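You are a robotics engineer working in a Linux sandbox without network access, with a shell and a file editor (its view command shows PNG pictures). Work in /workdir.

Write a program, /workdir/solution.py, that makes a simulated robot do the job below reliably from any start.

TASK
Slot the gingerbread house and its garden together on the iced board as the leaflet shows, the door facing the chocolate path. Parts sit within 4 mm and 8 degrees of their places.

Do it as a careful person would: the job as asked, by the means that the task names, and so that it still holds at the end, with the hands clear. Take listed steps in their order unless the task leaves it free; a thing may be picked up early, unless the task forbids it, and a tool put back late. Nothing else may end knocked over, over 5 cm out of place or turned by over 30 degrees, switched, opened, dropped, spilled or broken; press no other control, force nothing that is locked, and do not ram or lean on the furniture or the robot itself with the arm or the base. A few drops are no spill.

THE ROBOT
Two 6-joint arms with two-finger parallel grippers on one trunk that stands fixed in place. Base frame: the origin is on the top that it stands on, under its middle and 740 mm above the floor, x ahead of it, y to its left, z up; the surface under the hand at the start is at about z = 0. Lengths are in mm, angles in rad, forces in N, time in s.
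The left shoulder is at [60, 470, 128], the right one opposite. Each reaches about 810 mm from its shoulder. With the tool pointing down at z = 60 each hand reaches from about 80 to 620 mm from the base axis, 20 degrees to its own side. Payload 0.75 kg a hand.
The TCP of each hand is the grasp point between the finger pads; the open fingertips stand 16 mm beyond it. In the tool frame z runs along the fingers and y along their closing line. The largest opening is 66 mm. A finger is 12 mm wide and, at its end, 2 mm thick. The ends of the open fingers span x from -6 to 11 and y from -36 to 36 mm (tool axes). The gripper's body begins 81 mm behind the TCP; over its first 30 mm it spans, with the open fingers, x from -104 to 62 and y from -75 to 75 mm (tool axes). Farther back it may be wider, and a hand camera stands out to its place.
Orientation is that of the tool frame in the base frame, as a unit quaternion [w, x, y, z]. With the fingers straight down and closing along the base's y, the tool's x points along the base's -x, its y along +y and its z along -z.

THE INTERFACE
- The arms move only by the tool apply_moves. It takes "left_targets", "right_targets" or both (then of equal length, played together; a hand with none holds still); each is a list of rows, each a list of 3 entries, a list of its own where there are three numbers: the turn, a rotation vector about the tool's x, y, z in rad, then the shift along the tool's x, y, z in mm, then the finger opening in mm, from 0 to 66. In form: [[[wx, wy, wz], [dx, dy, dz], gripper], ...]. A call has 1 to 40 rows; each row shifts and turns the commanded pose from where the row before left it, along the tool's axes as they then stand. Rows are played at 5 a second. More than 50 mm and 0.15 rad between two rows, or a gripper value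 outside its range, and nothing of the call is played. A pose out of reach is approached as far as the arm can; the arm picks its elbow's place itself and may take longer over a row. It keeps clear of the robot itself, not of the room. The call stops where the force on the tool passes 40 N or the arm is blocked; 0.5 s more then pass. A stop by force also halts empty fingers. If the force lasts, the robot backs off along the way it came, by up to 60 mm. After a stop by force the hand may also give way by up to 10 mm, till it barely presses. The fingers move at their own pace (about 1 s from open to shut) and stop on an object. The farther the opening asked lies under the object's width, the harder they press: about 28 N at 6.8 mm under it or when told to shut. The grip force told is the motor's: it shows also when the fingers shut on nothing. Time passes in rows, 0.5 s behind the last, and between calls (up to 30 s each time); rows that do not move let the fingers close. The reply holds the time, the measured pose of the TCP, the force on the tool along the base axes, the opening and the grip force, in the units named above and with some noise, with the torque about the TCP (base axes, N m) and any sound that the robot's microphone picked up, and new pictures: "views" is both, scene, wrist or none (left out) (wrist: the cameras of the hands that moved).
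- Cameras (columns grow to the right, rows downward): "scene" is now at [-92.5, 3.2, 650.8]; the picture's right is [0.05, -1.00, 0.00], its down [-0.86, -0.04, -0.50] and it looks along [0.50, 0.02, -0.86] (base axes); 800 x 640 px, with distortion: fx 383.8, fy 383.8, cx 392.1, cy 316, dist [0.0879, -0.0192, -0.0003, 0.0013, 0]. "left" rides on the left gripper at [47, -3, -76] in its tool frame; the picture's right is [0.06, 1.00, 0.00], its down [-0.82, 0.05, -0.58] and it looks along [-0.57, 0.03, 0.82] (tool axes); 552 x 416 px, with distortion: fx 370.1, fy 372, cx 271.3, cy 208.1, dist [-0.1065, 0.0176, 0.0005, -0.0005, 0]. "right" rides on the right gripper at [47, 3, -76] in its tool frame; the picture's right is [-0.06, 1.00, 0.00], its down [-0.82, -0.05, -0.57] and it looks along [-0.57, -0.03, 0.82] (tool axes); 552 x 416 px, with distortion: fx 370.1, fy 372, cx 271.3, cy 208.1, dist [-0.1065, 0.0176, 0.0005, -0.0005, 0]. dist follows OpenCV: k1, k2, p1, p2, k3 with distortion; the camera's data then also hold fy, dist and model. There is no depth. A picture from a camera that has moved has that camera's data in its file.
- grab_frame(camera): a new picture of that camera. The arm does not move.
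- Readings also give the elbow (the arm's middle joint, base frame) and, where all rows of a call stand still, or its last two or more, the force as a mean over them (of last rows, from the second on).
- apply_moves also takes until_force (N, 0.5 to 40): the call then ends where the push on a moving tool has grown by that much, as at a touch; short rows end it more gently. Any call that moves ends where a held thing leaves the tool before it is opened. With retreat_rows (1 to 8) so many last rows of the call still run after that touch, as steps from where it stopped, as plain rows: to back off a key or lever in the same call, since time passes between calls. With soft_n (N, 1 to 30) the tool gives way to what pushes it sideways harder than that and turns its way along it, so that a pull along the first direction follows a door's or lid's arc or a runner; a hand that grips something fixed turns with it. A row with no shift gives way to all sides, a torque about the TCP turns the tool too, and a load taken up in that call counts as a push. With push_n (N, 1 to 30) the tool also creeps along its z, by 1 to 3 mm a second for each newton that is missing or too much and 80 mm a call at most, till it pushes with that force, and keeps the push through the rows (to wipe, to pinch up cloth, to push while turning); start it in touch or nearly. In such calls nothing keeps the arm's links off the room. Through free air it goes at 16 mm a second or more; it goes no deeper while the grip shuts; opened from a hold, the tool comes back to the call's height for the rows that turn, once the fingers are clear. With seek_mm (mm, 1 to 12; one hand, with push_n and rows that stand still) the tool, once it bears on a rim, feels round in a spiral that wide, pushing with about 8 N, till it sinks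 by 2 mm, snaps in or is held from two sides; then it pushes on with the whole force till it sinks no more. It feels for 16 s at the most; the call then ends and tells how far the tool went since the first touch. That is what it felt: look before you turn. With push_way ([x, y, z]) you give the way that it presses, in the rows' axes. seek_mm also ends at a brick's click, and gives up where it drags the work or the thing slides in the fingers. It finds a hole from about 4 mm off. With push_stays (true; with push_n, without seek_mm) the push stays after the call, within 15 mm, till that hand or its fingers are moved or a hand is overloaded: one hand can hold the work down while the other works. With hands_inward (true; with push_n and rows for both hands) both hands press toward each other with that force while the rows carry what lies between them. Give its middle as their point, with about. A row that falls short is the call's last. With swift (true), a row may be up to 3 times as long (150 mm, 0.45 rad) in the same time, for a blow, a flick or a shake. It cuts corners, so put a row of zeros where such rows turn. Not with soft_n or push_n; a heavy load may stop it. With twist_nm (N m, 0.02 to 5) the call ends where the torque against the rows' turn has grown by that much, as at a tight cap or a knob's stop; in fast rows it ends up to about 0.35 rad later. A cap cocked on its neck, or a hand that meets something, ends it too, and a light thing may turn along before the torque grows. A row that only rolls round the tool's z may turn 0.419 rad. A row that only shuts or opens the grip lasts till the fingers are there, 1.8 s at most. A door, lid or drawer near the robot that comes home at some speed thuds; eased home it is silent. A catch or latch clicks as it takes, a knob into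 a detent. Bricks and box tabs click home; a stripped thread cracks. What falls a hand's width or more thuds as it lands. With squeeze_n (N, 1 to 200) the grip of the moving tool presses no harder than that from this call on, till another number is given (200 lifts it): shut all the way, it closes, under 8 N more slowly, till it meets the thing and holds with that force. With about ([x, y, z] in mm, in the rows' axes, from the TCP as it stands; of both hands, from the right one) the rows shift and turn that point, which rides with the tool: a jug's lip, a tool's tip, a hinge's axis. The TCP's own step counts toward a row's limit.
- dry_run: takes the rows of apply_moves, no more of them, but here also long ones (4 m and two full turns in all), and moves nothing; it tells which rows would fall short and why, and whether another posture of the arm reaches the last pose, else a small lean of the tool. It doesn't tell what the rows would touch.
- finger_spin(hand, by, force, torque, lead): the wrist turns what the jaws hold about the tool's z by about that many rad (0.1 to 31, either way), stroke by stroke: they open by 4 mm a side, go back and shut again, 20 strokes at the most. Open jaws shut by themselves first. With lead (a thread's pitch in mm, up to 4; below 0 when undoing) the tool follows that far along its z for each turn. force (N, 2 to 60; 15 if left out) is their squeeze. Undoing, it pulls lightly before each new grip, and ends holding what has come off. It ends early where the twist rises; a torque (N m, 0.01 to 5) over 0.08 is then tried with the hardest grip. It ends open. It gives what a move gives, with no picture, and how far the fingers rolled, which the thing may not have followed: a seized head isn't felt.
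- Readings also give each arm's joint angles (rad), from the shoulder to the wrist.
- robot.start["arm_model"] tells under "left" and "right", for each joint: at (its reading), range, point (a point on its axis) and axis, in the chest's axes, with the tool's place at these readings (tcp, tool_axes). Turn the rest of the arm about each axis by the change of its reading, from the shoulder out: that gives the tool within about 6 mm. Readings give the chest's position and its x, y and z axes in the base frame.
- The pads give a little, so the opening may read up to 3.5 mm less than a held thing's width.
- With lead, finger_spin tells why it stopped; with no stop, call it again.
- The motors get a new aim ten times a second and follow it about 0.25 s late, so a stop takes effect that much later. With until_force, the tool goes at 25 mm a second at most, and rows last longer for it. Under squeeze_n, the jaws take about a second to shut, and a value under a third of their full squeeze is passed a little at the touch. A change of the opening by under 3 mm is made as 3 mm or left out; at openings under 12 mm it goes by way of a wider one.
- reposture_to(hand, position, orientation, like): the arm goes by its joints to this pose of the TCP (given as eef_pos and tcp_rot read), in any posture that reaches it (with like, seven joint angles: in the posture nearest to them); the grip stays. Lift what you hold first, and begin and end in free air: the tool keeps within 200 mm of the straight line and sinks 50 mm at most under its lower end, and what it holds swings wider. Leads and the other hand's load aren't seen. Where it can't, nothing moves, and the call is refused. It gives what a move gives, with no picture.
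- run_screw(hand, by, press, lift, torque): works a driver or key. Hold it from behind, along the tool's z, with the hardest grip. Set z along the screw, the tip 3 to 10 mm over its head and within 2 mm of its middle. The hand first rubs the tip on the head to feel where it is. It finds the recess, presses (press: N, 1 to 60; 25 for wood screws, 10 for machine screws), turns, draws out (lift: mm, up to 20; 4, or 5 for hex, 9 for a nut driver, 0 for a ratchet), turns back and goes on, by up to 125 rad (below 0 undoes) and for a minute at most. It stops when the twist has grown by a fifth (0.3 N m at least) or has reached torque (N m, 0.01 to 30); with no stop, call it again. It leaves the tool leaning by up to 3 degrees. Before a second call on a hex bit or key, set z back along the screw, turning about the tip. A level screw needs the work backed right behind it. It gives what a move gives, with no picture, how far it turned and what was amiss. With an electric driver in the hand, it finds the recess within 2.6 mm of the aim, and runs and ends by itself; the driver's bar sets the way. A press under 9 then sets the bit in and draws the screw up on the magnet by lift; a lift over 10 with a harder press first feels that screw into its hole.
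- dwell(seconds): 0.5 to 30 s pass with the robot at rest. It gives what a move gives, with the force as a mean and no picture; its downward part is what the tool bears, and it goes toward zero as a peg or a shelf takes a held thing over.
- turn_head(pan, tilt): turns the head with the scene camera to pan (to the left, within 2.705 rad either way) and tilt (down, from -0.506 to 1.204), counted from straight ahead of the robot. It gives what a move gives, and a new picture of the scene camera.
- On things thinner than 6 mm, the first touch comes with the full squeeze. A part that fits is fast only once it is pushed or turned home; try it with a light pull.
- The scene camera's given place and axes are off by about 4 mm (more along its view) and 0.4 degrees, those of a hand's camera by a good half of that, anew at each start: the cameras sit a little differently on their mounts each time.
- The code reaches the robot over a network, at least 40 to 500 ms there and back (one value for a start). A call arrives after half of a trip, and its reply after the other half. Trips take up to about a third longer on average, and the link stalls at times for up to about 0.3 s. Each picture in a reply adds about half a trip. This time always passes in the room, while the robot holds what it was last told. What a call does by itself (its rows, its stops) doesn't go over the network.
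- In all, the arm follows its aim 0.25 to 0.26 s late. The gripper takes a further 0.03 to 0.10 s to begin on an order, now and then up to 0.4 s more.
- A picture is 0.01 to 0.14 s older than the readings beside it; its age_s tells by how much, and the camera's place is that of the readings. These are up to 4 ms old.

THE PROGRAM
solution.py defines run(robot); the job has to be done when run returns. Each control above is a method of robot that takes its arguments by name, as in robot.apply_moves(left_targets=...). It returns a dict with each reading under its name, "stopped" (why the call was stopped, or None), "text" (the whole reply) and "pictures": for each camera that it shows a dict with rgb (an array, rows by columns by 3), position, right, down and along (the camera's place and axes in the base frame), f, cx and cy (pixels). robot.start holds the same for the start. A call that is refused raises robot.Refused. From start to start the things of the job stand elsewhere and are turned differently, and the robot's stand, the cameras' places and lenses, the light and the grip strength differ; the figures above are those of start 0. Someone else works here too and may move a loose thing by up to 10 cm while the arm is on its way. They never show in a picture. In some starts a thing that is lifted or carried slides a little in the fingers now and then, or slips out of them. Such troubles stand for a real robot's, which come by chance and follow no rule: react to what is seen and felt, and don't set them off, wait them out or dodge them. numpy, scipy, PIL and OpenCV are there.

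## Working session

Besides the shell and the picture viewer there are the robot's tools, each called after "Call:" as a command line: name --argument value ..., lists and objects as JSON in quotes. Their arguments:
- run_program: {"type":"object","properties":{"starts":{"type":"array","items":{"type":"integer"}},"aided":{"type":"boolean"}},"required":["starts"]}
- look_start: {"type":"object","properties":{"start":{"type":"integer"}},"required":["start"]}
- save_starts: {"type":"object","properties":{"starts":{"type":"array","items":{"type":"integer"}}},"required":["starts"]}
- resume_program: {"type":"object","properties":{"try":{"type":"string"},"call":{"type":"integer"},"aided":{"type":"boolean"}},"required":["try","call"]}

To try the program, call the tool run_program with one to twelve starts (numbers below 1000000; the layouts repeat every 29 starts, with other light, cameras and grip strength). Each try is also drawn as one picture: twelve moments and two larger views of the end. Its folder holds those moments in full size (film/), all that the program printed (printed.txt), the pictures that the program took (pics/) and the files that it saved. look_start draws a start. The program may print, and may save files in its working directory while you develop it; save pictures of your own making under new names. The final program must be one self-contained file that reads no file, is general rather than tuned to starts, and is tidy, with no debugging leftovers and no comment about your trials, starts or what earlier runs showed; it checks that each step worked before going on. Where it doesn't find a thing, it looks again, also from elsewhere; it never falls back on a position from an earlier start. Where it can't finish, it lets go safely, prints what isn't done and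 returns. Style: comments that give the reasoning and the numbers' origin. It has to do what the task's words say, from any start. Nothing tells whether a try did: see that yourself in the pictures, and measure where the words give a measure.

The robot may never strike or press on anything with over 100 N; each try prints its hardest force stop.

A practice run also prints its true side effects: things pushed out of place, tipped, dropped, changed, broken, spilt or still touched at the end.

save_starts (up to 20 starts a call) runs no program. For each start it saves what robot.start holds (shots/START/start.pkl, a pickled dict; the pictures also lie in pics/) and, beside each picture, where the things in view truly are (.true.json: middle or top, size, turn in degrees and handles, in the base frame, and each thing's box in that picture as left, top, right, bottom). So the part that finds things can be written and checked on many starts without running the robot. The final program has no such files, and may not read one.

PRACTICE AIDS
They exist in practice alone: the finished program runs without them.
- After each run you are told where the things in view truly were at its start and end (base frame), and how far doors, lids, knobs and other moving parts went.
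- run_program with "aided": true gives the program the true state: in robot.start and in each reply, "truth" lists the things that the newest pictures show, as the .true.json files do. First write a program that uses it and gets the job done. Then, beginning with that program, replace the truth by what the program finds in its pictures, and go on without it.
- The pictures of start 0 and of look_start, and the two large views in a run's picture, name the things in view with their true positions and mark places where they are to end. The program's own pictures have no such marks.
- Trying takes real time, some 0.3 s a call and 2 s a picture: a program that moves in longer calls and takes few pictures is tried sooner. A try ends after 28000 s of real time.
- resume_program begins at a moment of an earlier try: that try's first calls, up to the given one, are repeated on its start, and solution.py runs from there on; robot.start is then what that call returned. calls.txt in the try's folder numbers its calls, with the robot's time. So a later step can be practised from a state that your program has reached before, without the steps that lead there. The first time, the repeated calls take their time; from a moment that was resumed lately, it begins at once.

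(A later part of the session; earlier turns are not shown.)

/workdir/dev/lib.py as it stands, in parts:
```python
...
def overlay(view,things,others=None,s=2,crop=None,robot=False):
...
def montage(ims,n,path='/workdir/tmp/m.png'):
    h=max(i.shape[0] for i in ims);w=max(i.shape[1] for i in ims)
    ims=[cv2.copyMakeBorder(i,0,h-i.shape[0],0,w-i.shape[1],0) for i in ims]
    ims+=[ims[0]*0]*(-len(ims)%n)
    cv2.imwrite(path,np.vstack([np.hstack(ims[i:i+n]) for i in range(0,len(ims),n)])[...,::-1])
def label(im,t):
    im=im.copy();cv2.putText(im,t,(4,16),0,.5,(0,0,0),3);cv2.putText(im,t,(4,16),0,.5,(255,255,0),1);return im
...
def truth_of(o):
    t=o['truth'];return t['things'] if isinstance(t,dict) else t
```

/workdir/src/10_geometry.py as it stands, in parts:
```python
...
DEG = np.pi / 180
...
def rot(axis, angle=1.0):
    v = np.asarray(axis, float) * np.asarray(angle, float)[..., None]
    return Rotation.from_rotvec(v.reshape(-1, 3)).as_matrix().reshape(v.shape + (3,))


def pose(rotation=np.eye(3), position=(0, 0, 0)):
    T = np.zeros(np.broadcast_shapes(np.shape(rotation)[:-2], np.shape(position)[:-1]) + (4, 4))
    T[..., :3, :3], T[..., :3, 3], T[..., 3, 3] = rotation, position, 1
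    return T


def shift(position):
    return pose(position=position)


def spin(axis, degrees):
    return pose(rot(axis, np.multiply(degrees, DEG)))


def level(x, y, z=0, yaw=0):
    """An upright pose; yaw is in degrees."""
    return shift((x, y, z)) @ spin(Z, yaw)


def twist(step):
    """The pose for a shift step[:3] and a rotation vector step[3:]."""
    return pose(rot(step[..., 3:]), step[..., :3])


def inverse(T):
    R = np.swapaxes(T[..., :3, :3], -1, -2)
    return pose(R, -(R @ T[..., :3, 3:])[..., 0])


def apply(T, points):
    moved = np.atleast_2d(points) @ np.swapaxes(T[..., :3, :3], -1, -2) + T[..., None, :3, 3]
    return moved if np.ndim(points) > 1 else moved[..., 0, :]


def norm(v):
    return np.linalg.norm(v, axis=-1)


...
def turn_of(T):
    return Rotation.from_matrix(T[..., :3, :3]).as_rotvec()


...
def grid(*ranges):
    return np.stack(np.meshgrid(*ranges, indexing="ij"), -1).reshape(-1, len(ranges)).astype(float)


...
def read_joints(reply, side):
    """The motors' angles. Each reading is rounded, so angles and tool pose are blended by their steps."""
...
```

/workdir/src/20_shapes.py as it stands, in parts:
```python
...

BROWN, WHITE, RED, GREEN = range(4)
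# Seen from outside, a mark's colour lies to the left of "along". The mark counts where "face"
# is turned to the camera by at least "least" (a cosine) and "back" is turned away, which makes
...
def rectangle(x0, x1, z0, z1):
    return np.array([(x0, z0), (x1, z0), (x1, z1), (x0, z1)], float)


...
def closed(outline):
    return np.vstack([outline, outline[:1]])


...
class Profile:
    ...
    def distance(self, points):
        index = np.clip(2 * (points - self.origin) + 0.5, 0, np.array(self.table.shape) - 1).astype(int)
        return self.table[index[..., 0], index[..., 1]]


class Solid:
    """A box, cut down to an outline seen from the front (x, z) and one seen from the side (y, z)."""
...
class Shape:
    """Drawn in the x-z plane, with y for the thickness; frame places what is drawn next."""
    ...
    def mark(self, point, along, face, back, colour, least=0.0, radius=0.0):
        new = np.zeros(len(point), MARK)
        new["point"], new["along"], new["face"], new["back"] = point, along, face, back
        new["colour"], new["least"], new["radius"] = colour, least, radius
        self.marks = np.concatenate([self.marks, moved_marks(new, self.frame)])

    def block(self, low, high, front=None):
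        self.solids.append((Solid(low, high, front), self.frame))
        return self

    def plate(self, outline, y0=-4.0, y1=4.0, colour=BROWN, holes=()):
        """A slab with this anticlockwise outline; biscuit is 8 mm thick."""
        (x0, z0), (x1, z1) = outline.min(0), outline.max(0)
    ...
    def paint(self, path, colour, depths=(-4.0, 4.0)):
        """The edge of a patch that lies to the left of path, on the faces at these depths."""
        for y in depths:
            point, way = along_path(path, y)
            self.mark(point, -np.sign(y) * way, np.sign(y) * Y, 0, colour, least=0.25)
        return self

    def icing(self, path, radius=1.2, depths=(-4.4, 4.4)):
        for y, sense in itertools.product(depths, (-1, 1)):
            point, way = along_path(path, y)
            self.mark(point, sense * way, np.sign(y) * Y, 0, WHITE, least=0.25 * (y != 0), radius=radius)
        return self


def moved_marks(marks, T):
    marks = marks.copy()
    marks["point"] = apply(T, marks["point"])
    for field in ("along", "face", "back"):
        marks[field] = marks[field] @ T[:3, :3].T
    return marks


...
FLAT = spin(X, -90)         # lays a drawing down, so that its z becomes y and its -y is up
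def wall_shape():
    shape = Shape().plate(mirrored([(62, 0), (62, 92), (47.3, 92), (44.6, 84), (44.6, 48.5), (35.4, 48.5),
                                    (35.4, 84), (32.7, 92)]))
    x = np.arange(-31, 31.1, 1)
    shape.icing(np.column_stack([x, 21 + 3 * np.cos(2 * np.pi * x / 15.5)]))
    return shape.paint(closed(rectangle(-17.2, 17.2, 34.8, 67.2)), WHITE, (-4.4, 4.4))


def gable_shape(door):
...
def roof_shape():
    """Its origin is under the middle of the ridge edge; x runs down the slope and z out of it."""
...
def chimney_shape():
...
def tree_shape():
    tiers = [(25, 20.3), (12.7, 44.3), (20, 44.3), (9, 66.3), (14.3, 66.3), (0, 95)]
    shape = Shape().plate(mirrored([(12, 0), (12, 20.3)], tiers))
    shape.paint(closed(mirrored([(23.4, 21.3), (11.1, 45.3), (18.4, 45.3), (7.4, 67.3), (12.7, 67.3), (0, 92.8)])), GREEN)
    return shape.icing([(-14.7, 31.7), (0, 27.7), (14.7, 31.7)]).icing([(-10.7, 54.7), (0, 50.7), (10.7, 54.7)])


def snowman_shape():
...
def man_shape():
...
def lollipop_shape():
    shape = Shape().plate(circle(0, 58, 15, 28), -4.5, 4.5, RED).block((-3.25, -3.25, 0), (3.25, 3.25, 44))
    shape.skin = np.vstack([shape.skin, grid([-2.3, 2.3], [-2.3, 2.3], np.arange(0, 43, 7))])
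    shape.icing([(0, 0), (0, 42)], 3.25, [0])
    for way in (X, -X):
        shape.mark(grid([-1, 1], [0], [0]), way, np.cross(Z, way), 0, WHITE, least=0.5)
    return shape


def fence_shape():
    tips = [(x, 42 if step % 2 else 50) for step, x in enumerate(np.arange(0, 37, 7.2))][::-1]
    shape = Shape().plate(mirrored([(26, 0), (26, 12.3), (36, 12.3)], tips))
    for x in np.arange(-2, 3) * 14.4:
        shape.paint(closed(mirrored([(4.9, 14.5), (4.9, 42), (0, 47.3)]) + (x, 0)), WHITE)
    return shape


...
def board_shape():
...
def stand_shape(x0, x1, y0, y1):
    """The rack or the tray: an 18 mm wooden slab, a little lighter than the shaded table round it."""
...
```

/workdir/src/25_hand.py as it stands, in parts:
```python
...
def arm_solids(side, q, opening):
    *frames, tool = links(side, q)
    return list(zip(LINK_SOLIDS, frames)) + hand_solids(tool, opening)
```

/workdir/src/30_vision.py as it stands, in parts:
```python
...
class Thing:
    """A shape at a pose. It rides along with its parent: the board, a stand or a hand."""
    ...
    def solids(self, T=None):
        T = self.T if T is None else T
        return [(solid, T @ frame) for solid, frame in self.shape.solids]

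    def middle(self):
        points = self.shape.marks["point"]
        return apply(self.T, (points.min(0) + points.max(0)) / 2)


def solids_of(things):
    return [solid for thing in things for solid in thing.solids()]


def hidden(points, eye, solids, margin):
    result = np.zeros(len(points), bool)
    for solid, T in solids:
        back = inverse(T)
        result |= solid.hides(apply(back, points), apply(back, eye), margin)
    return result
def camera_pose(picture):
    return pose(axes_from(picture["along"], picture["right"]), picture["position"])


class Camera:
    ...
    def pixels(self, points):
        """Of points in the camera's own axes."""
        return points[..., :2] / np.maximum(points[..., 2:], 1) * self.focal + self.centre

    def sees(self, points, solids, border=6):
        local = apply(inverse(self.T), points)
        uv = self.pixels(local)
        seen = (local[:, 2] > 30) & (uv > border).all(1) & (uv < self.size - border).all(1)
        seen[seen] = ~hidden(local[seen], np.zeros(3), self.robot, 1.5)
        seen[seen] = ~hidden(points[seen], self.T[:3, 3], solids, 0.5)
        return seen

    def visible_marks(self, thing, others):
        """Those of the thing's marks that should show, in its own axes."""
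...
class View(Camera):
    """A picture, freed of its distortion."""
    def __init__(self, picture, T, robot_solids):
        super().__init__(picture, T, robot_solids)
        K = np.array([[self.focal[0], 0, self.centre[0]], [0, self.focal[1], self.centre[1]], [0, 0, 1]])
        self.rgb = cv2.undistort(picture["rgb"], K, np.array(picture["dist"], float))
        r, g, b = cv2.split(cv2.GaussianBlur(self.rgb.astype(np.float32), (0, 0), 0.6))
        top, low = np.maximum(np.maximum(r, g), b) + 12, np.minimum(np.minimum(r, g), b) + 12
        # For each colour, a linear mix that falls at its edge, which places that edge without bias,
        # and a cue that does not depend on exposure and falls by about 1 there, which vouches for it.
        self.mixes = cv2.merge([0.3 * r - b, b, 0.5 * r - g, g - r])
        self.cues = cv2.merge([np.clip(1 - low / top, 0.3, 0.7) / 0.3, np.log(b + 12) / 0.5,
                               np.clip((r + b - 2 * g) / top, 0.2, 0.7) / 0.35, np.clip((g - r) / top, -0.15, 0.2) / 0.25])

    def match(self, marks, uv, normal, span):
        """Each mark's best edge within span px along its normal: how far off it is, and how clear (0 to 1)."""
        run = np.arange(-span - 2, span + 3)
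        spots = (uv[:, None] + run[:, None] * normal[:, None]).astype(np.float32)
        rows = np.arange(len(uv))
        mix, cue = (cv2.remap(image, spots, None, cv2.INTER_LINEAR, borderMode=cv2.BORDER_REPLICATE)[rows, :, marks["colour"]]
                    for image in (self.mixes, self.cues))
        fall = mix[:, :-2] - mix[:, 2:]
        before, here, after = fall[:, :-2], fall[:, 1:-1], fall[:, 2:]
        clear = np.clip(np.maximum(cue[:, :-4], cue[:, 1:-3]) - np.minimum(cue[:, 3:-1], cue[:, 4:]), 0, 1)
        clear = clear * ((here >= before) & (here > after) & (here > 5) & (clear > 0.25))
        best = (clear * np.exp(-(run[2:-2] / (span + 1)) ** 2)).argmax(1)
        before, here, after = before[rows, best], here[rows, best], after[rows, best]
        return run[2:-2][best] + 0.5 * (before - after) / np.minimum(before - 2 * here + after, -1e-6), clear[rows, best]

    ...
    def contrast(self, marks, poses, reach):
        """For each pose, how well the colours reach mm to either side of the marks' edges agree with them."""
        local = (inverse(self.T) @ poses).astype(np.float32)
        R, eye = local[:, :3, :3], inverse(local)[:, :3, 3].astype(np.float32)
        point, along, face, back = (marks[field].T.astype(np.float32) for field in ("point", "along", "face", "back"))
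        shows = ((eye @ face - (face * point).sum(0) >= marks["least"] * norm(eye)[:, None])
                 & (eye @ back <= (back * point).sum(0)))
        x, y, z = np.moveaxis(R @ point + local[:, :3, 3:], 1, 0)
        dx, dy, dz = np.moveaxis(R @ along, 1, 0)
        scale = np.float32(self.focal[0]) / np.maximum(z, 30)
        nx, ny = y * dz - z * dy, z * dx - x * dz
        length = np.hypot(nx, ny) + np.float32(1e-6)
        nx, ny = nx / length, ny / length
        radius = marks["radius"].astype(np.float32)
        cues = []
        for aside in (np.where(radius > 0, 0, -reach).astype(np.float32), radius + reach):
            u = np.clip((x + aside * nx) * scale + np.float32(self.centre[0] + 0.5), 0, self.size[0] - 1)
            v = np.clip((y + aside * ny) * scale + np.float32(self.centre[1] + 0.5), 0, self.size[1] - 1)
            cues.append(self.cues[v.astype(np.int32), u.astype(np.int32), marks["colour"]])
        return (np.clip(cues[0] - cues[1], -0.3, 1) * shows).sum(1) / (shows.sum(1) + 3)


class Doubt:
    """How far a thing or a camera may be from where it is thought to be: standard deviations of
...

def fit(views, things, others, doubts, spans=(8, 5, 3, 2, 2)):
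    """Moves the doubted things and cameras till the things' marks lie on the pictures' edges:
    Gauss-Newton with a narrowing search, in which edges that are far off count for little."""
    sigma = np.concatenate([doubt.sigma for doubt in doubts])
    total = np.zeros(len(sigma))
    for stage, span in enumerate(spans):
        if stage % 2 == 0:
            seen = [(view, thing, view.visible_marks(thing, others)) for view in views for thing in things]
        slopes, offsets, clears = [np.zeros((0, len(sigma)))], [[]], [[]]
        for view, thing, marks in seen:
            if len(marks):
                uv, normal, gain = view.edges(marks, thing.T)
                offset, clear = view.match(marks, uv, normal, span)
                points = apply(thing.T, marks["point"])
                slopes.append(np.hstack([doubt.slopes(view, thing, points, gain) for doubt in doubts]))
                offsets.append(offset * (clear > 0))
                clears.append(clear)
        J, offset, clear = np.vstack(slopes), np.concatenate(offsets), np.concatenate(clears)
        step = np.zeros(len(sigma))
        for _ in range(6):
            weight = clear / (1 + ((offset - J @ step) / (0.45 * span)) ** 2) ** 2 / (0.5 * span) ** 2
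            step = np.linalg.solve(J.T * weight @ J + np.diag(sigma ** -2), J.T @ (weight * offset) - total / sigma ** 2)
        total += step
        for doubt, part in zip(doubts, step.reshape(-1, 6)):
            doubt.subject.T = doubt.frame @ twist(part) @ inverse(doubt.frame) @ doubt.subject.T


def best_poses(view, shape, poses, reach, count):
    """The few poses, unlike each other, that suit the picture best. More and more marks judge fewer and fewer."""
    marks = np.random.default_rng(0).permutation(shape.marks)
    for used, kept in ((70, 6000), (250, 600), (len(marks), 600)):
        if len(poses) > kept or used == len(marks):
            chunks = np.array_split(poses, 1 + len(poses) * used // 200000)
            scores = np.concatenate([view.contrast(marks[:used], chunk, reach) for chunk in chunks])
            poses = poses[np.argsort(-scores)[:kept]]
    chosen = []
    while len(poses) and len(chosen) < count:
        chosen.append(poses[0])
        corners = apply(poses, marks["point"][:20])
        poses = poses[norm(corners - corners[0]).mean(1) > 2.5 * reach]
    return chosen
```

View /workdir/tmp/m.png

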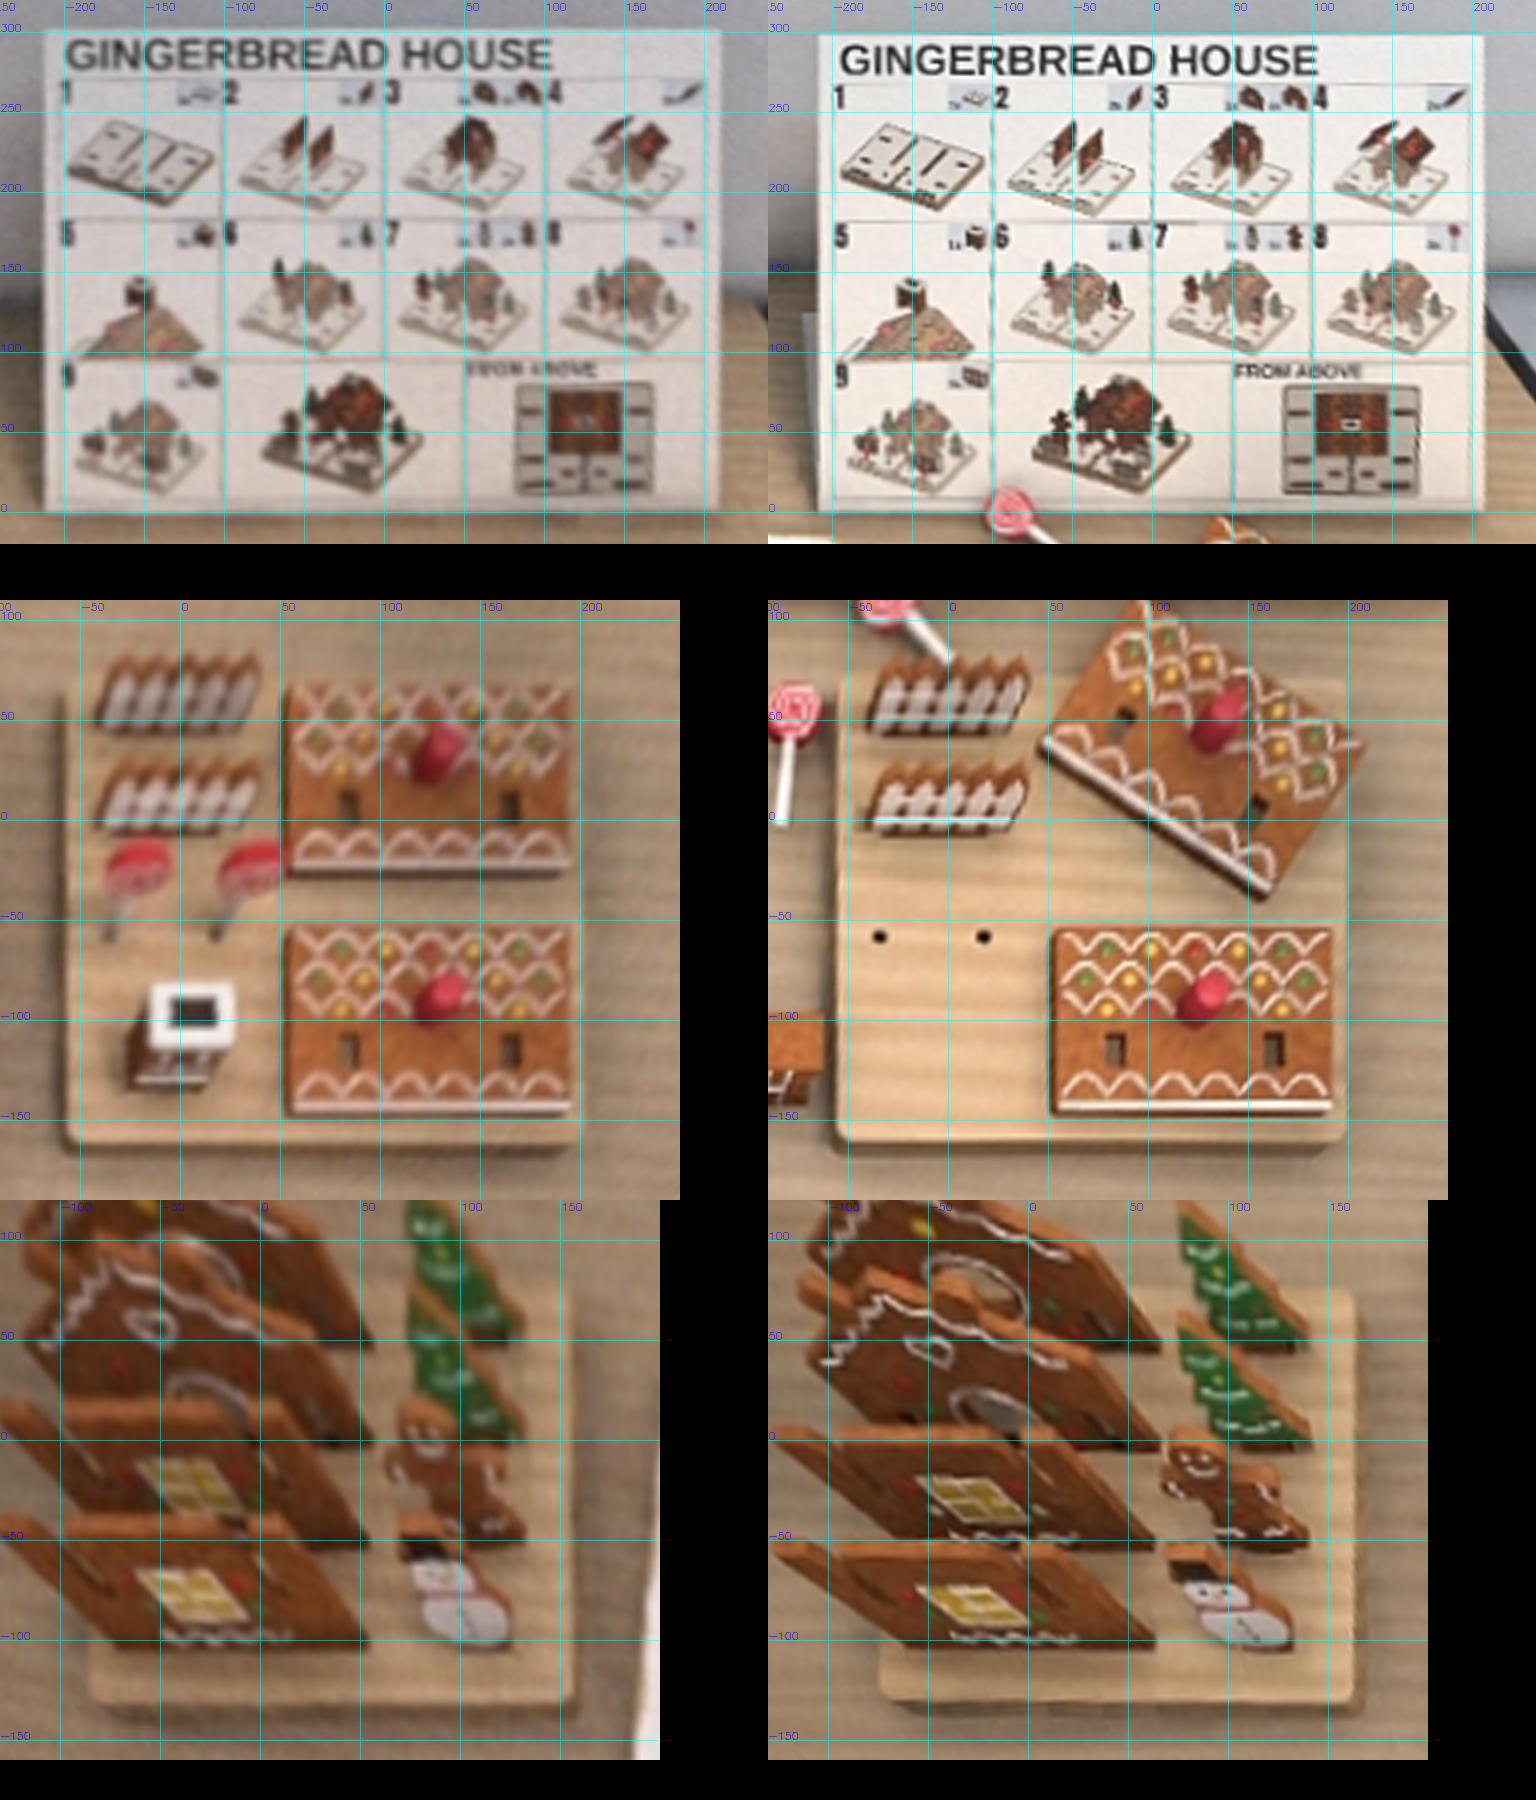

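```bash
cd /workdir; python3 - <<'EOF'
p='src/20_shapes.py';s=open(p).read()
s=s.replace('''BROWN, WHITE, RED, GREEN = range(4)
''','''# A lollipop's stick is white, yet darker than the icing behind it, so its edges may go EITHER way.
BROWN, WHITE, RED, GREEN, EITHER = 0, 1, 2, 3, 5
''')
s=s.replace('''    def icing(self, path, radius=1.2, depths=(-4.4, 4.4)):''','''    def icing(self, path, radius=1.2, depths=(-4.4, 4.4), colour=WHITE):''')
s=s.replace('''np.sign(y) * Y, 0, WHITE, least=0.25 * (y != 0)''','''np.sign(y) * Y, 0, colour, least=0.25 * (y != 0)''')
s=s.replace('''    shape.icing([(0, 0), (0, 42)], 3.25, [0])
    for way in (X, -X):
        shape.mark(grid([-1, 1], [0], [0]), way, np.cross(Z, way), 0, WHITE, least=0.5)
    return shape
''','''    for way in (X, Y, -X, -Y):
        shape.mark(grid([0], [0], [0]), way, np.cross(way, Z), 0, EITHER, least=0.7)
    return shape.icing([(0, 0), (0, 22), (0, 42)], 3.25, [0], EITHER)
''')
s=s.replace('''def moved_marks(marks, T):''','''    def middle(self):
        return (self.skin.min(0) + self.skin.max(0)) / 2


def joined(things, T):
    """One shape, at T, for things that are sought together."""
    whole = Shape()
    whole.marks = np.concatenate([moved_marks(thing.shape.marks, inverse(T) @ thing.T) for thing in things])
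    whole.solids = [solid for thing in things for solid in thing.solids(inverse(T) @ thing.T)]
    whole.skin = whole.marks["point"]
    return whole


def moved_marks(marks, T):''').replace('''        return self


    def middle''','''        return self

    def middle''')
s=s.replace('''        self.solids.append((Solid(low, high, front), self.frame))
        return self
''','''        self.solids.append((Solid(low, high, front), self.frame))
        if front is None:
            self.skin = np.vstack([self.skin, apply(self.frame, grid(*zip(low, high)))])
        return self
''')
s+='''def leaflet_shape():
    """An A3 tent card that leans back by 30 degrees, with its title and its plan view printed dark."""
    shape = Shape().block((-210, 0, 0), (210, 297, 257), [rectangle(-210, 210, 0, 257)])
    shape.solids = [(Solid((-210, 0, 0), (210, 297, 257), side=[np.array([(0, 0), (297, 0), (148.5, 257)])]), np.eye(4))]
    shape.frame = spin(X, -30)
    shape.paint(closed(rectangle(-210, 210, 0, 297)), WHITE, [-0.1])
    for patch in ((-197, 103, 274, 294), (81, 167, 11, 80), (101, 147, 35, 75)):
        shape.paint(closed(rectangle(*patch))[::-1], WHITE, [-0.1])
    return shape


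'''
s=s.replace('''    shape = Shape().block((-210, 0, 0), (210, 297, 257), [rectangle(-210, 210, 0, 257)])
    shape.solids = [(Solid((-210, 0, 0), (210, 297, 257), side=[np.array([(0, 0), (297, 0), (148.5, 257)])]), np.eye(4))]
''','''    shape = Shape().block((-210, 0, 0), (210, 297, 257), side=[np.array([(0, 0), (297, 0), (148.5, 257)])])
''')
s=s.replace('''    def block(self, low, high, front=None):
        self.solids.append((Solid(low, high, front), self.frame))''','''    def block(self, low, high, front=None, side=None):
        self.solids.append((Solid(low, high, front, side), self.frame))''')
open(p,'w').write(s)

p='src/30_vision.py';s=open(p).read()
s=s.replace('''        points = self.shape.marks["point"]
        return apply(self.T, (points.min(0) + points.max(0)) / 2)''','''        return apply(self.T, self.shape.middle())''')
s=s.replace('''        self.rgb = cv2.undistort(picture["rgb"], K, np.array(picture["dist"], float))
''','''        maps = cv2.initUndistortRectifyMap(K, np.array(picture["dist"], float), None, K, tuple(self.size), cv2.CV_32FC1)
        self.rgb = cv2.remap(picture["rgb"], *maps, cv2.INTER_CUBIC, borderMode=cv2.BORDER_REPLICATE)
''')
s=s.replace('''        mix, cue = (cv2.remap(image, spots, None, cv2.INTER_LINEAR, borderMode=cv2.BORDER_REPLICATE)[rows, :, marks["colour"]]
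                    for image in (self.mixes, self.cues))
        fall = mix[:, :-2] - mix[:, 2:]
        before, here, after = fall[:, :-2], fall[:, 1:-1], fall[:, 2:]
        clear = np.clip(np.maximum(cue[:, :-4], cue[:, 1:-3]) - np.minimum(cue[:, 3:-1], cue[:, 4:]), 0, 1)
''','''        mix, cue = (cv2.remap(image, spots, None, cv2.INTER_LINEAR, borderMode=cv2.BORDER_REPLICATE)
                    [rows, :, marks["colour"] % 4] for image in (self.mixes, self.cues))
        either = marks["colour"] == EITHER
        fall = mix[:, :-2] - mix[:, 2:]
        clear = np.maximum(cue[:, :-4], cue[:, 1:-3]) - np.minimum(cue[:, 3:-1], cue[:, 4:])
        fall[either], clear[either] = np.abs(fall[either]), 2 * np.abs(cue[either, :-4] - cue[either, 4:])
        before, here, after, clear = fall[:, :-2], fall[:, 1:-1], fall[:, 2:], np.clip(clear, 0, 1)
''')
s=s.replace('''            cues.append(self.cues[v.astype(np.int32), u.astype(np.int32), marks["colour"]])
        return (np.clip(cues[0] - cues[1], -0.3, 1) * shows).sum(1) / (shows.sum(1) + 3)
''','''            cues.append(self.cues[v.astype(np.int32), u.astype(np.int32), marks["colour"] % 4])
        fall = np.where(marks["colour"] == EITHER, np.abs(cues[0] - cues[1]), cues[0] - cues[1])
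        return (np.clip(fall, -0.3, 1) * shows).sum(1) / (shows.sum(1) + 3)
''')
s=s[:s.index('def best_poses')]
s+='''def ranked(views, marks, poses, reach, count, penalty=0.0):
    """The indices of the poses that suit the pictures best; marks holds one set for each view."""
    chunks = np.array_split(poses, 1 + len(poses) * max(map(len, marks)) // 200000)
    scores = np.mean([np.concatenate([view.contrast(own, chunk, np.float32(reach)) for chunk in chunks])
                      for view, own in zip(views, marks)], 0)
    return np.argsort(penalty - scores)[:count]


def unlike(poses, shape, distance, count):
    """The indices of the first poses that differ from all earlier ones by more than distance."""
    points = apply(poses, shape.skin[::1 + len(shape.skin) // 12])
    left, chosen = np.arange(len(poses)), []
    while len(left) and len(chosen) < count:
        chosen.append(left[0])
        left = left[norm(points[left] - points[left[0]]).mean(1) > distance]
    return chosen


def joint_support(views, thing, others):
    shares, counts = np.transpose([view.support(thing, others) for view in views])
    return shares @ counts / (counts.sum() + 5)


def locate(views, thing, others, doubt):
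    """Finds the thing within the doubt about it and tells its support. Repeating patterns would trap
    a plain fit, so a narrowing swarm of random poses goes first, and the best few are fitted."""
    start, frame, random = thing.T, doubt.frame, np.random.default_rng(1)
    marks = [random.permutation(view.visible_marks(thing, others))[:160] for view in views]
    if sum(map(len, marks)) < 8:
        return 0.0
    steps, reach = np.zeros((1, 6)), min(max(doubt.sigma[:3].max(), 1.5), 3.5)
    for scale, share in ((1.3, 1), (0.5, 0.8), (0.25, 0.5)):
        steps = np.vstack([steps, random.choice(steps, 1500) + scale * doubt.sigma * random.normal(size=(1500, 6))])
        poses = frame @ twist(steps) @ inverse(frame) @ start
        order = ranked(views, marks, poses, max(share * reach, 1.0), 200, 0.004 * ((steps / doubt.sigma) ** 2).sum(1))
        steps = steps[order[unlike(poses[order], thing.shape, scale * reach, 20)]]
    results = []
    for step in np.vstack([steps[:3], np.zeros(6)]):
        thing.T = frame @ twist(step) @ inverse(frame) @ start
        strain = fit(views, [thing], others, [doubt], step)
        results.append((joint_support(views, thing, others), strain, thing.T))
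    support, _, thing.T = max(results, key=lambda result: result[0] - 0.003 * result[1])
    return support


def hunt(view, thing, others, poses, shifts, turns):
    """Finds the thing near one of very many poses, which more and more marks thin out, and tells its support."""
    marks = np.random.default_rng(0).permutation(thing.shape.marks)
    for used, count in ((80, 5000), (500, 400)):
        poses = poses[ranked([view], [marks[:used]], poses, 3, count)] if len(poses) else poses
    results = [(0.0, thing.T)]
    for thing.T in poses[unlike(poses, thing.shape, 8, 6)]:
        results.append((locate([view], thing, others, Doubt(thing, shift(thing.middle()), shifts, turns)), thing.T))
    support, thing.T = max(results, key=lambda result: result[0])
    return support


'''
s=s.replace('''def fit(views, things, others, doubts, spans=(8, 5, 3, 2, 2)):
    """Moves the doubted things and cameras till the things' marks lie on the pictures' edges:
    Gauss-Newton with a narrowing search, in which edges that are far off count for little."""
    sigma = np.concatenate([doubt.sigma for doubt in doubts])
    total = np.zeros(len(sigma))
    for stage, span in enumerate(spans):
        if stage % 2 == 0:''','''def fit(views, things, others, doubts, begun=0.0):
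    """Moves the doubted things and cameras till the things' marks lie on the pictures' edges:
    Gauss-Newton with a narrowing search, in which edges that are far off count for little.
    begun are the steps already made. It tells the sum of all steps' squares, in standard deviations."""
    sigma = np.concatenate([doubt.sigma for doubt in doubts])
    total = np.zeros(len(sigma)) + begun
    for stage, span in enumerate((6, 4, 3, 2, 2)):
        if stage % 3 == 0:''')
s=s.replace('''inverse(doubt.frame) @ doubt.subject.T

''','''inverse(doubt.frame) @ doubt.subject.T
    return ((total / sigma) ** 2).sum()

''')
open(p,'w').write(s)
EOF
cat > src/40_room.py <<'EOF'
# --------------------------------------------------------------------------- the room

class Kind:
    """What is known of one sort of part: its shape, how it can rest, and where it can be pinched.
    A pinch is a point, the line along which the fingers close, the width there and a cost."""

    def __init__(self, shape, faces=(), pinches=(), rests=(np.eye(4), FLAT), twin_sides=True):
        self.shape, self.rests = shape, rests
        self.turns = spin(Z, [0, 180] if twin_sides else [0])
        self.pinches = [((x, 0, z), Y, 8.0, 0.0) for x, z in faces] + list(pinches)


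def both_sides(*points):
    return [(sense * x, z) for x, z in points for sense in (-1, 1)]


def across(x, z, width):
    """A pinch on the rim, for a part that lies flat. It holds less surely than one on the faces."""
    return (x, 0, z), X, width, 1.5


GABLE_GRIPS = dict(faces=[(0, 98), (0, 85)] + both_sides((22, 84), (42, 66), (52, 50), (28, 12)),
                   pinches=[across(-57.3, 28, 15.4), across(57.3, 28, 15.4)])
KINDS = {
    "wall": Kind(wall_shape(), [(0, 74), (0, 60), (0, 16)] + both_sides((20, 72), (45, 30)),
                 [across(-53.3, 60, 17.4), across(53.3, 60, 17.4)]),
    "door gable": Kind(gable_shape(True), **GABLE_GRIPS),
    "window gable": Kind(gable_shape(False), **GABLE_GRIPS),
    "roof panel": Kind(roof_shape(), rests=[np.eye(4), spin(Y, 155), spin(Y, -158)], twin_sides=False,
                       pinches=[((50, 0, 18), rot(Z, angle * DEG) @ X, 20, 0) for angle in range(0, 180, 30)]
                       + [((x, y, 4), Z, 8, 3) for x, y in ((16, 0), (76, 0), (46, -55), (46, 55))]),
    "chimney": Kind(chimney_shape(), rests=[np.eye(4), FLAT, spin(Y, 90), spin(X, 180)],
                    pinches=[((0, 0, z), way, width, 0) for z in (30, 22) for way, width in ((Y, 28), (X, 38))]),
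    "tree": Kind(tree_shape(), [(0, 72), (0, 54), (0, 32), (0, 11)], [across(0, 10, 24)]),
    "man": Kind(man_shape(), [(0, 78), (0, 58), (0, 42), (0, 10)], [across(0, 46, 24.6), across(0, 79, 24.6)]),
    "snowman": Kind(snowman_shape(), [(0, 78), (0, 62), (0, 36), (0, 12)], [across(0, 34, 41.6), across(0, 62, 29.6)]),
    "lollipop": Kind(lollipop_shape(), rests=[FLAT, spin(X, 70), spin(X, 110), spin(Y, 90), spin(Y, 70), spin(Y, 50)],
                     pinches=[((0, 0, 60), Y, 9, 0), ((0, 0, 58), X, 30, 0.7), ((0, 0, 33), X, 6.5, 0.7),
                              ((0, 0, 33), Y, 6.5, 0.7), ((0, 0, 14), X, 6.5, 1.5), ((0, 0, 14), Y, 6.5, 1.5)]),
    "fence": Kind(fence_shape(), [(0, 33), (0, 12)] + both_sides((20, 30)), [((0, 0, 25), Z, 50, 1.5)]),
}

# The kit comes packed: which part stands in which slot (x, y) of the rack and the tray.
RACK_SLOTS = [("wall", 0, -100), ("wall", 0, -50), ("door gable", 0, 0), ("window gable", 0, 50),
              ("snowman", 120, -100), ("man", 120, -50), ("tree", 120, 0), ("tree", 120, 50)]
TRAY_SLOTS = [("fence", 0, 0), ("fence", 0, 50)]
TRAY_HOLES = [(-32, -57), (20, -57)]
SLOT_FLOOR = 8.0
LOOSE = ["roof panel", "roof panel", "chimney", "lollipop", "lollipop"]
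TABLE = (60, 620, -560, 560)        # the part of the table that the hands can work on
FOUND = 0.42                        # support from which a thing counts as seen; plain wood gives 0.1 to 0.3


class Part(Thing):
    def __init__(self, name, T=np.eye(4), parent=None):
        super().__init__(name, KINDS[name].shape, T, parent)
        self.kind, self.place, self.known = KINDS[name], None, False


class Room:
    """Where everything is thought to be."""

    def __init__(self):
        self.board, self.leaflet = Thing("board", board_shape()), Thing("leaflet", leaflet_shape())
        self.rack = Thing("rack", stand_shape(-78, 163, -131, 76))
        self.tray = Thing("tray", stand_shape(-57, 198, -161, 71))
        self.fittings = []
        self.parts = [Part(name, level(x, y, SLOT_FLOOR), stand) for stand, slots in
                      ((self.rack, RACK_SLOTS), (self.tray, TRAY_SLOTS)) for name, x, y in slots]
        self.parts += [Part(name) for name in LOOSE]

    def things(self, *without):
        return [thing for thing in self.fittings + [p for p in self.parts if p.known] if thing not in without]

    def ground(self, spots):
        """The height of the table, the board or a stand at each (x, y)."""
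        heights = np.zeros(len(spots))
        for solid, T in solids_of(t for t in self.fittings if t is not self.leaflet):
            above = solid.distance(apply(inverse(T), np.column_stack([spots, np.full(len(spots), 9)]))) < 0
            heights[above] = 2 * solid.half[2]
        return heights

    def resting(self, shape, rests, spots, yaws, on_table=False):
        """Poses with the shape's middle over each spot, in each way of resting, at each yaw."""
        middle, ground = shape.middle(), 0 if on_table else self.ground(spots)
        poses = []
        for rest in rests:
            centred = rest @ shift(-middle)
            heights = np.zeros(len(spots)) + ground - apply(centred, shape.skin)[:, 2].min()
            turned = spin(Z, yaws) @ centred
            poses.append(pose(turned[:, :3, :3], np.column_stack([spots, heights])[:, None] + turned[:, :3, 3]))
        return np.reshape(poses, (-1, 4, 4))

    def coloured_spots(self, view, spots, height, without):
        """The spots where, at this height, the picture shows strong colour that no known thing accounts for."""
        points = np.column_stack([spots, self.ground(spots) + height])
        local = apply(inverse(view.T), points)
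        colour = np.maximum(view.cues[..., BROWN] - 1.75, view.cues[..., RED] - 1.0) > 0
        distance = cv2.distanceTransform(np.uint8(~colour), cv2.DIST_L2, 3)
        u, v = np.clip(view.pixels(local), 0, view.size - 1).astype(int).T
        keep = distance[v, u] * local[:, 2] / view.focal[0] < 16
        keep[keep] = view.sees(points[keep], solids_of(t for t in self.things(*without) if t.parent is not self.board))
        return spots[keep]

    def find_fittings(self, view):
        """Finds the board, the leaflet and the two stands with what is packed in them, if not yet known."""
        for thing, step, yaws in ((self.board, 9, np.arange(0, 360, 5)), (self.leaflet, 8, np.arange(-120, -59, 3)),
                                  (self.rack, 5, np.arange(0, 360, 5)), (self.tray, 5, np.arange(0, 360, 5))):
            if thing in self.fittings:
                continue
            packed = [part for part in self.parts if part.parent is thing]
            group = Thing(thing.name, joined([thing] + packed, thing.T))
            spots = grid(np.arange(TABLE[0], TABLE[1] + 60, step), np.arange(*TABLE[2:], step))
            if packed:
                spots = self.coloured_spots(view, spots, 30, [])
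            poses = shift(np.column_stack([spots, np.zeros(len(spots))]))[:, None] @ spin(Z, yaws)
            support = hunt(view, group, self.things(), poses.reshape(-1, 4, 4), (4, 4, 1), (0.2, 0.2, 2))
            print(thing.name, round(support, 2))
            if support > FOUND - 0.1:
                thing.T = level(*group.T[:2, 3], 0, turn_of(group.T)[2] / DEG)
                self.fittings.append(thing)
                for part in packed:
                    part.known = True
        return len(self.fittings) == 4

    def find_part(self, view, part, near=None):
        """Seeks a part wherever and however it may have come to rest, or within 130 mm of near."""
        spots = grid(np.arange(*TABLE[:2], 4), np.arange(*TABLE[2:], 4))
        if near is not None:
            spots = spots[norm(spots - near[:2]) < 130]
        poses = []
        for rest in part.kind.rests:
            height = np.ptp(apply(rest, part.shape.skin)[:, 2]) / 2
            poses.append(self.resting(part.shape, [rest], self.coloured_spots(view, spots, height + 2, [part]),
                                      np.arange(0, 360, 9)))
        if part.name == "lollipop":
            poses += [self.tray.T @ level(x, y, SLOT_FLOOR) @ spin(Z, np.arange(0, 180, 15)) for x, y in TRAY_HOLES]
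        poses = np.concatenate(poses)
        for twin in self.things(part):
            if twin.name == part.name:
                poses = poses[norm(apply(poses, part.shape.middle()) - twin.middle()) > 0.6 * norm(part.shape.middle())]
        before, part.parent = part.T, None
        support = hunt(view, part, self.things(), poses, 2.5, 5)
        part.known = support > FOUND
        print(part.name, len(poses), round(support, 2))
        if not part.known:
            part.T = before
        return part.known


EOF
cat > dev/t3.py <<'EOF'
from lib import *
ims=[]
for n in sys.argv[1:]:
    if n[0]=='L':
        K=pickle.load(open(f'runs/012_start{n[1:]}/log.pkl','rb'));s=K[19]['o'];tr=truth_of(K[0]['o'])
    else:
        s=pickle.load(open(f'shots/{n}/start.pkl','rb'));tr=json.load(open(f'shots/{n}/pics/000_scene.true.json'))['things']
    p=s['pictures']['scene'];rs=sum([arm_solids(a,read_joints(s,a),66) for a in('left','right')],[])
    v=View(p,camera_pose(p),rs);room=Room();t0=time.time();room.find_fittings(v);print('time',time.time()-t0)
    for part in room.parts:
        if not part.known:
            t0=time.time();room.find_part(v,part);print('   time %.1f'%(time.time()-t0))
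    err=[]
    for part in room.things():
        c=[np.array(t['centre']) for t in tr if part.name in t['name']]
        if c: err.append((part.name,round(min(norm(x-part.middle()) for x in c),1)))
    print(n,err)
    ims.append(label(overlay(v,room.things(),s=2,crop=(np.array([350,0,40.]),1300,520)),n))
montage(ims,1)
EOF
python3 dev/t3.py L21 L7 L15
```

```text
board 0.95
leaflet 0.78
rack 0.62
tray 0.56
time 8.948647499084473
roof panel 489880 0.54
   time 2.8
roof panel 469600 0.52
   time 2.7
chimney 642280 0.55
   time 2.9
lollipop 887784 0.74
   time 3.9
lollipop 865464 0.6
   time 3.8
L21 [('board', np.float64(7.1)), ('wall', np.float64(8.2)), ('wall', np.float64(8.8)), ('door gable', np.float64(8.5)), ('window gable', np.float64(8.0)), ('snowman', np.float64(8.1)), ('man', np.float64(8.6)), ('tree', np.float64(8.2)), ('tree', np.float64(8.8)), ('fence', np.float64(6.3)), ('fence', np.float64(6.5)), ('roof panel', np.float64(9.2)), ('roof panel', np.float64(9.4)), ('chimney', np.float64(7.7)), ('lollipop', np.float64(32.7)), ('lollipop', np.float64(91.2))]
board 0.96
leaflet 0.74
rack 0.65
tray 0.62
time 9.537838220596313
roof panel 665120 0.67
   time 3.4
roof panel 643840 0.63
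   time 3.4
chimney 868080 0.48
   time 3.7
lollipop 1192344 0.7
   time 5.1
lollipop 1180424 0.57
   time 5.1
L7 [('board', np.float64(2.8)), ('wall', np.float64(1.2)), ('wall', np.float64(0.2)), ('door gable', np.float64(0.9)), ('window gable', np.float64(0.7)), ('snowman', np.float64(1.6)), ('man', np.float64(0.8)), ('tree', np.float64(1.2)), ('tree', np.float64(1.6)), ('fence', np.float64(2.0)), ('fence', np.float64(2.0)), ('roof panel', np.float64(5.6)), ('roof panel', np.float64(5.2)), ('chimney', np.float64(239.1)), ('lollipop', np.float64(8.1)), ('lollipop', np.float64(145.3))]
board 0.93
leaflet 0.8
rack 0.65
tray 0.59
time 9.710277557373047
roof panel 637040 0.71
   time 3.5
roof panel 617600 0.68
   time 3.5
chimney 839720 0.67
   time 3.9
lollipop 1155104 0.77
   time 5.2
lollipop 1133464 0.63
   time 5.1
L15 [('board', np.float64(3.0)), ('wall', np.float64(2.7)), ('wall', np.float64(3.2)), ('door gable', np.float64(2.5)), ('window gable', np.float64(2.4)), ('snowman', np.float64(2.9)), ('man', np.float64(2.0)), ('tree', np.float64(1.9)), ('tree', np.float64(1.9)), ('fence', np.float64(8.0)), ('fence', np.float64(8.1)), ('roof panel', np.float64(18.4)), ('roof panel', np.float64(18.1)), ('chimney', np.float64(4.4)), ('lollipop', np.float64(39.5)), ('lollipop', np.float64(142.0))]
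```

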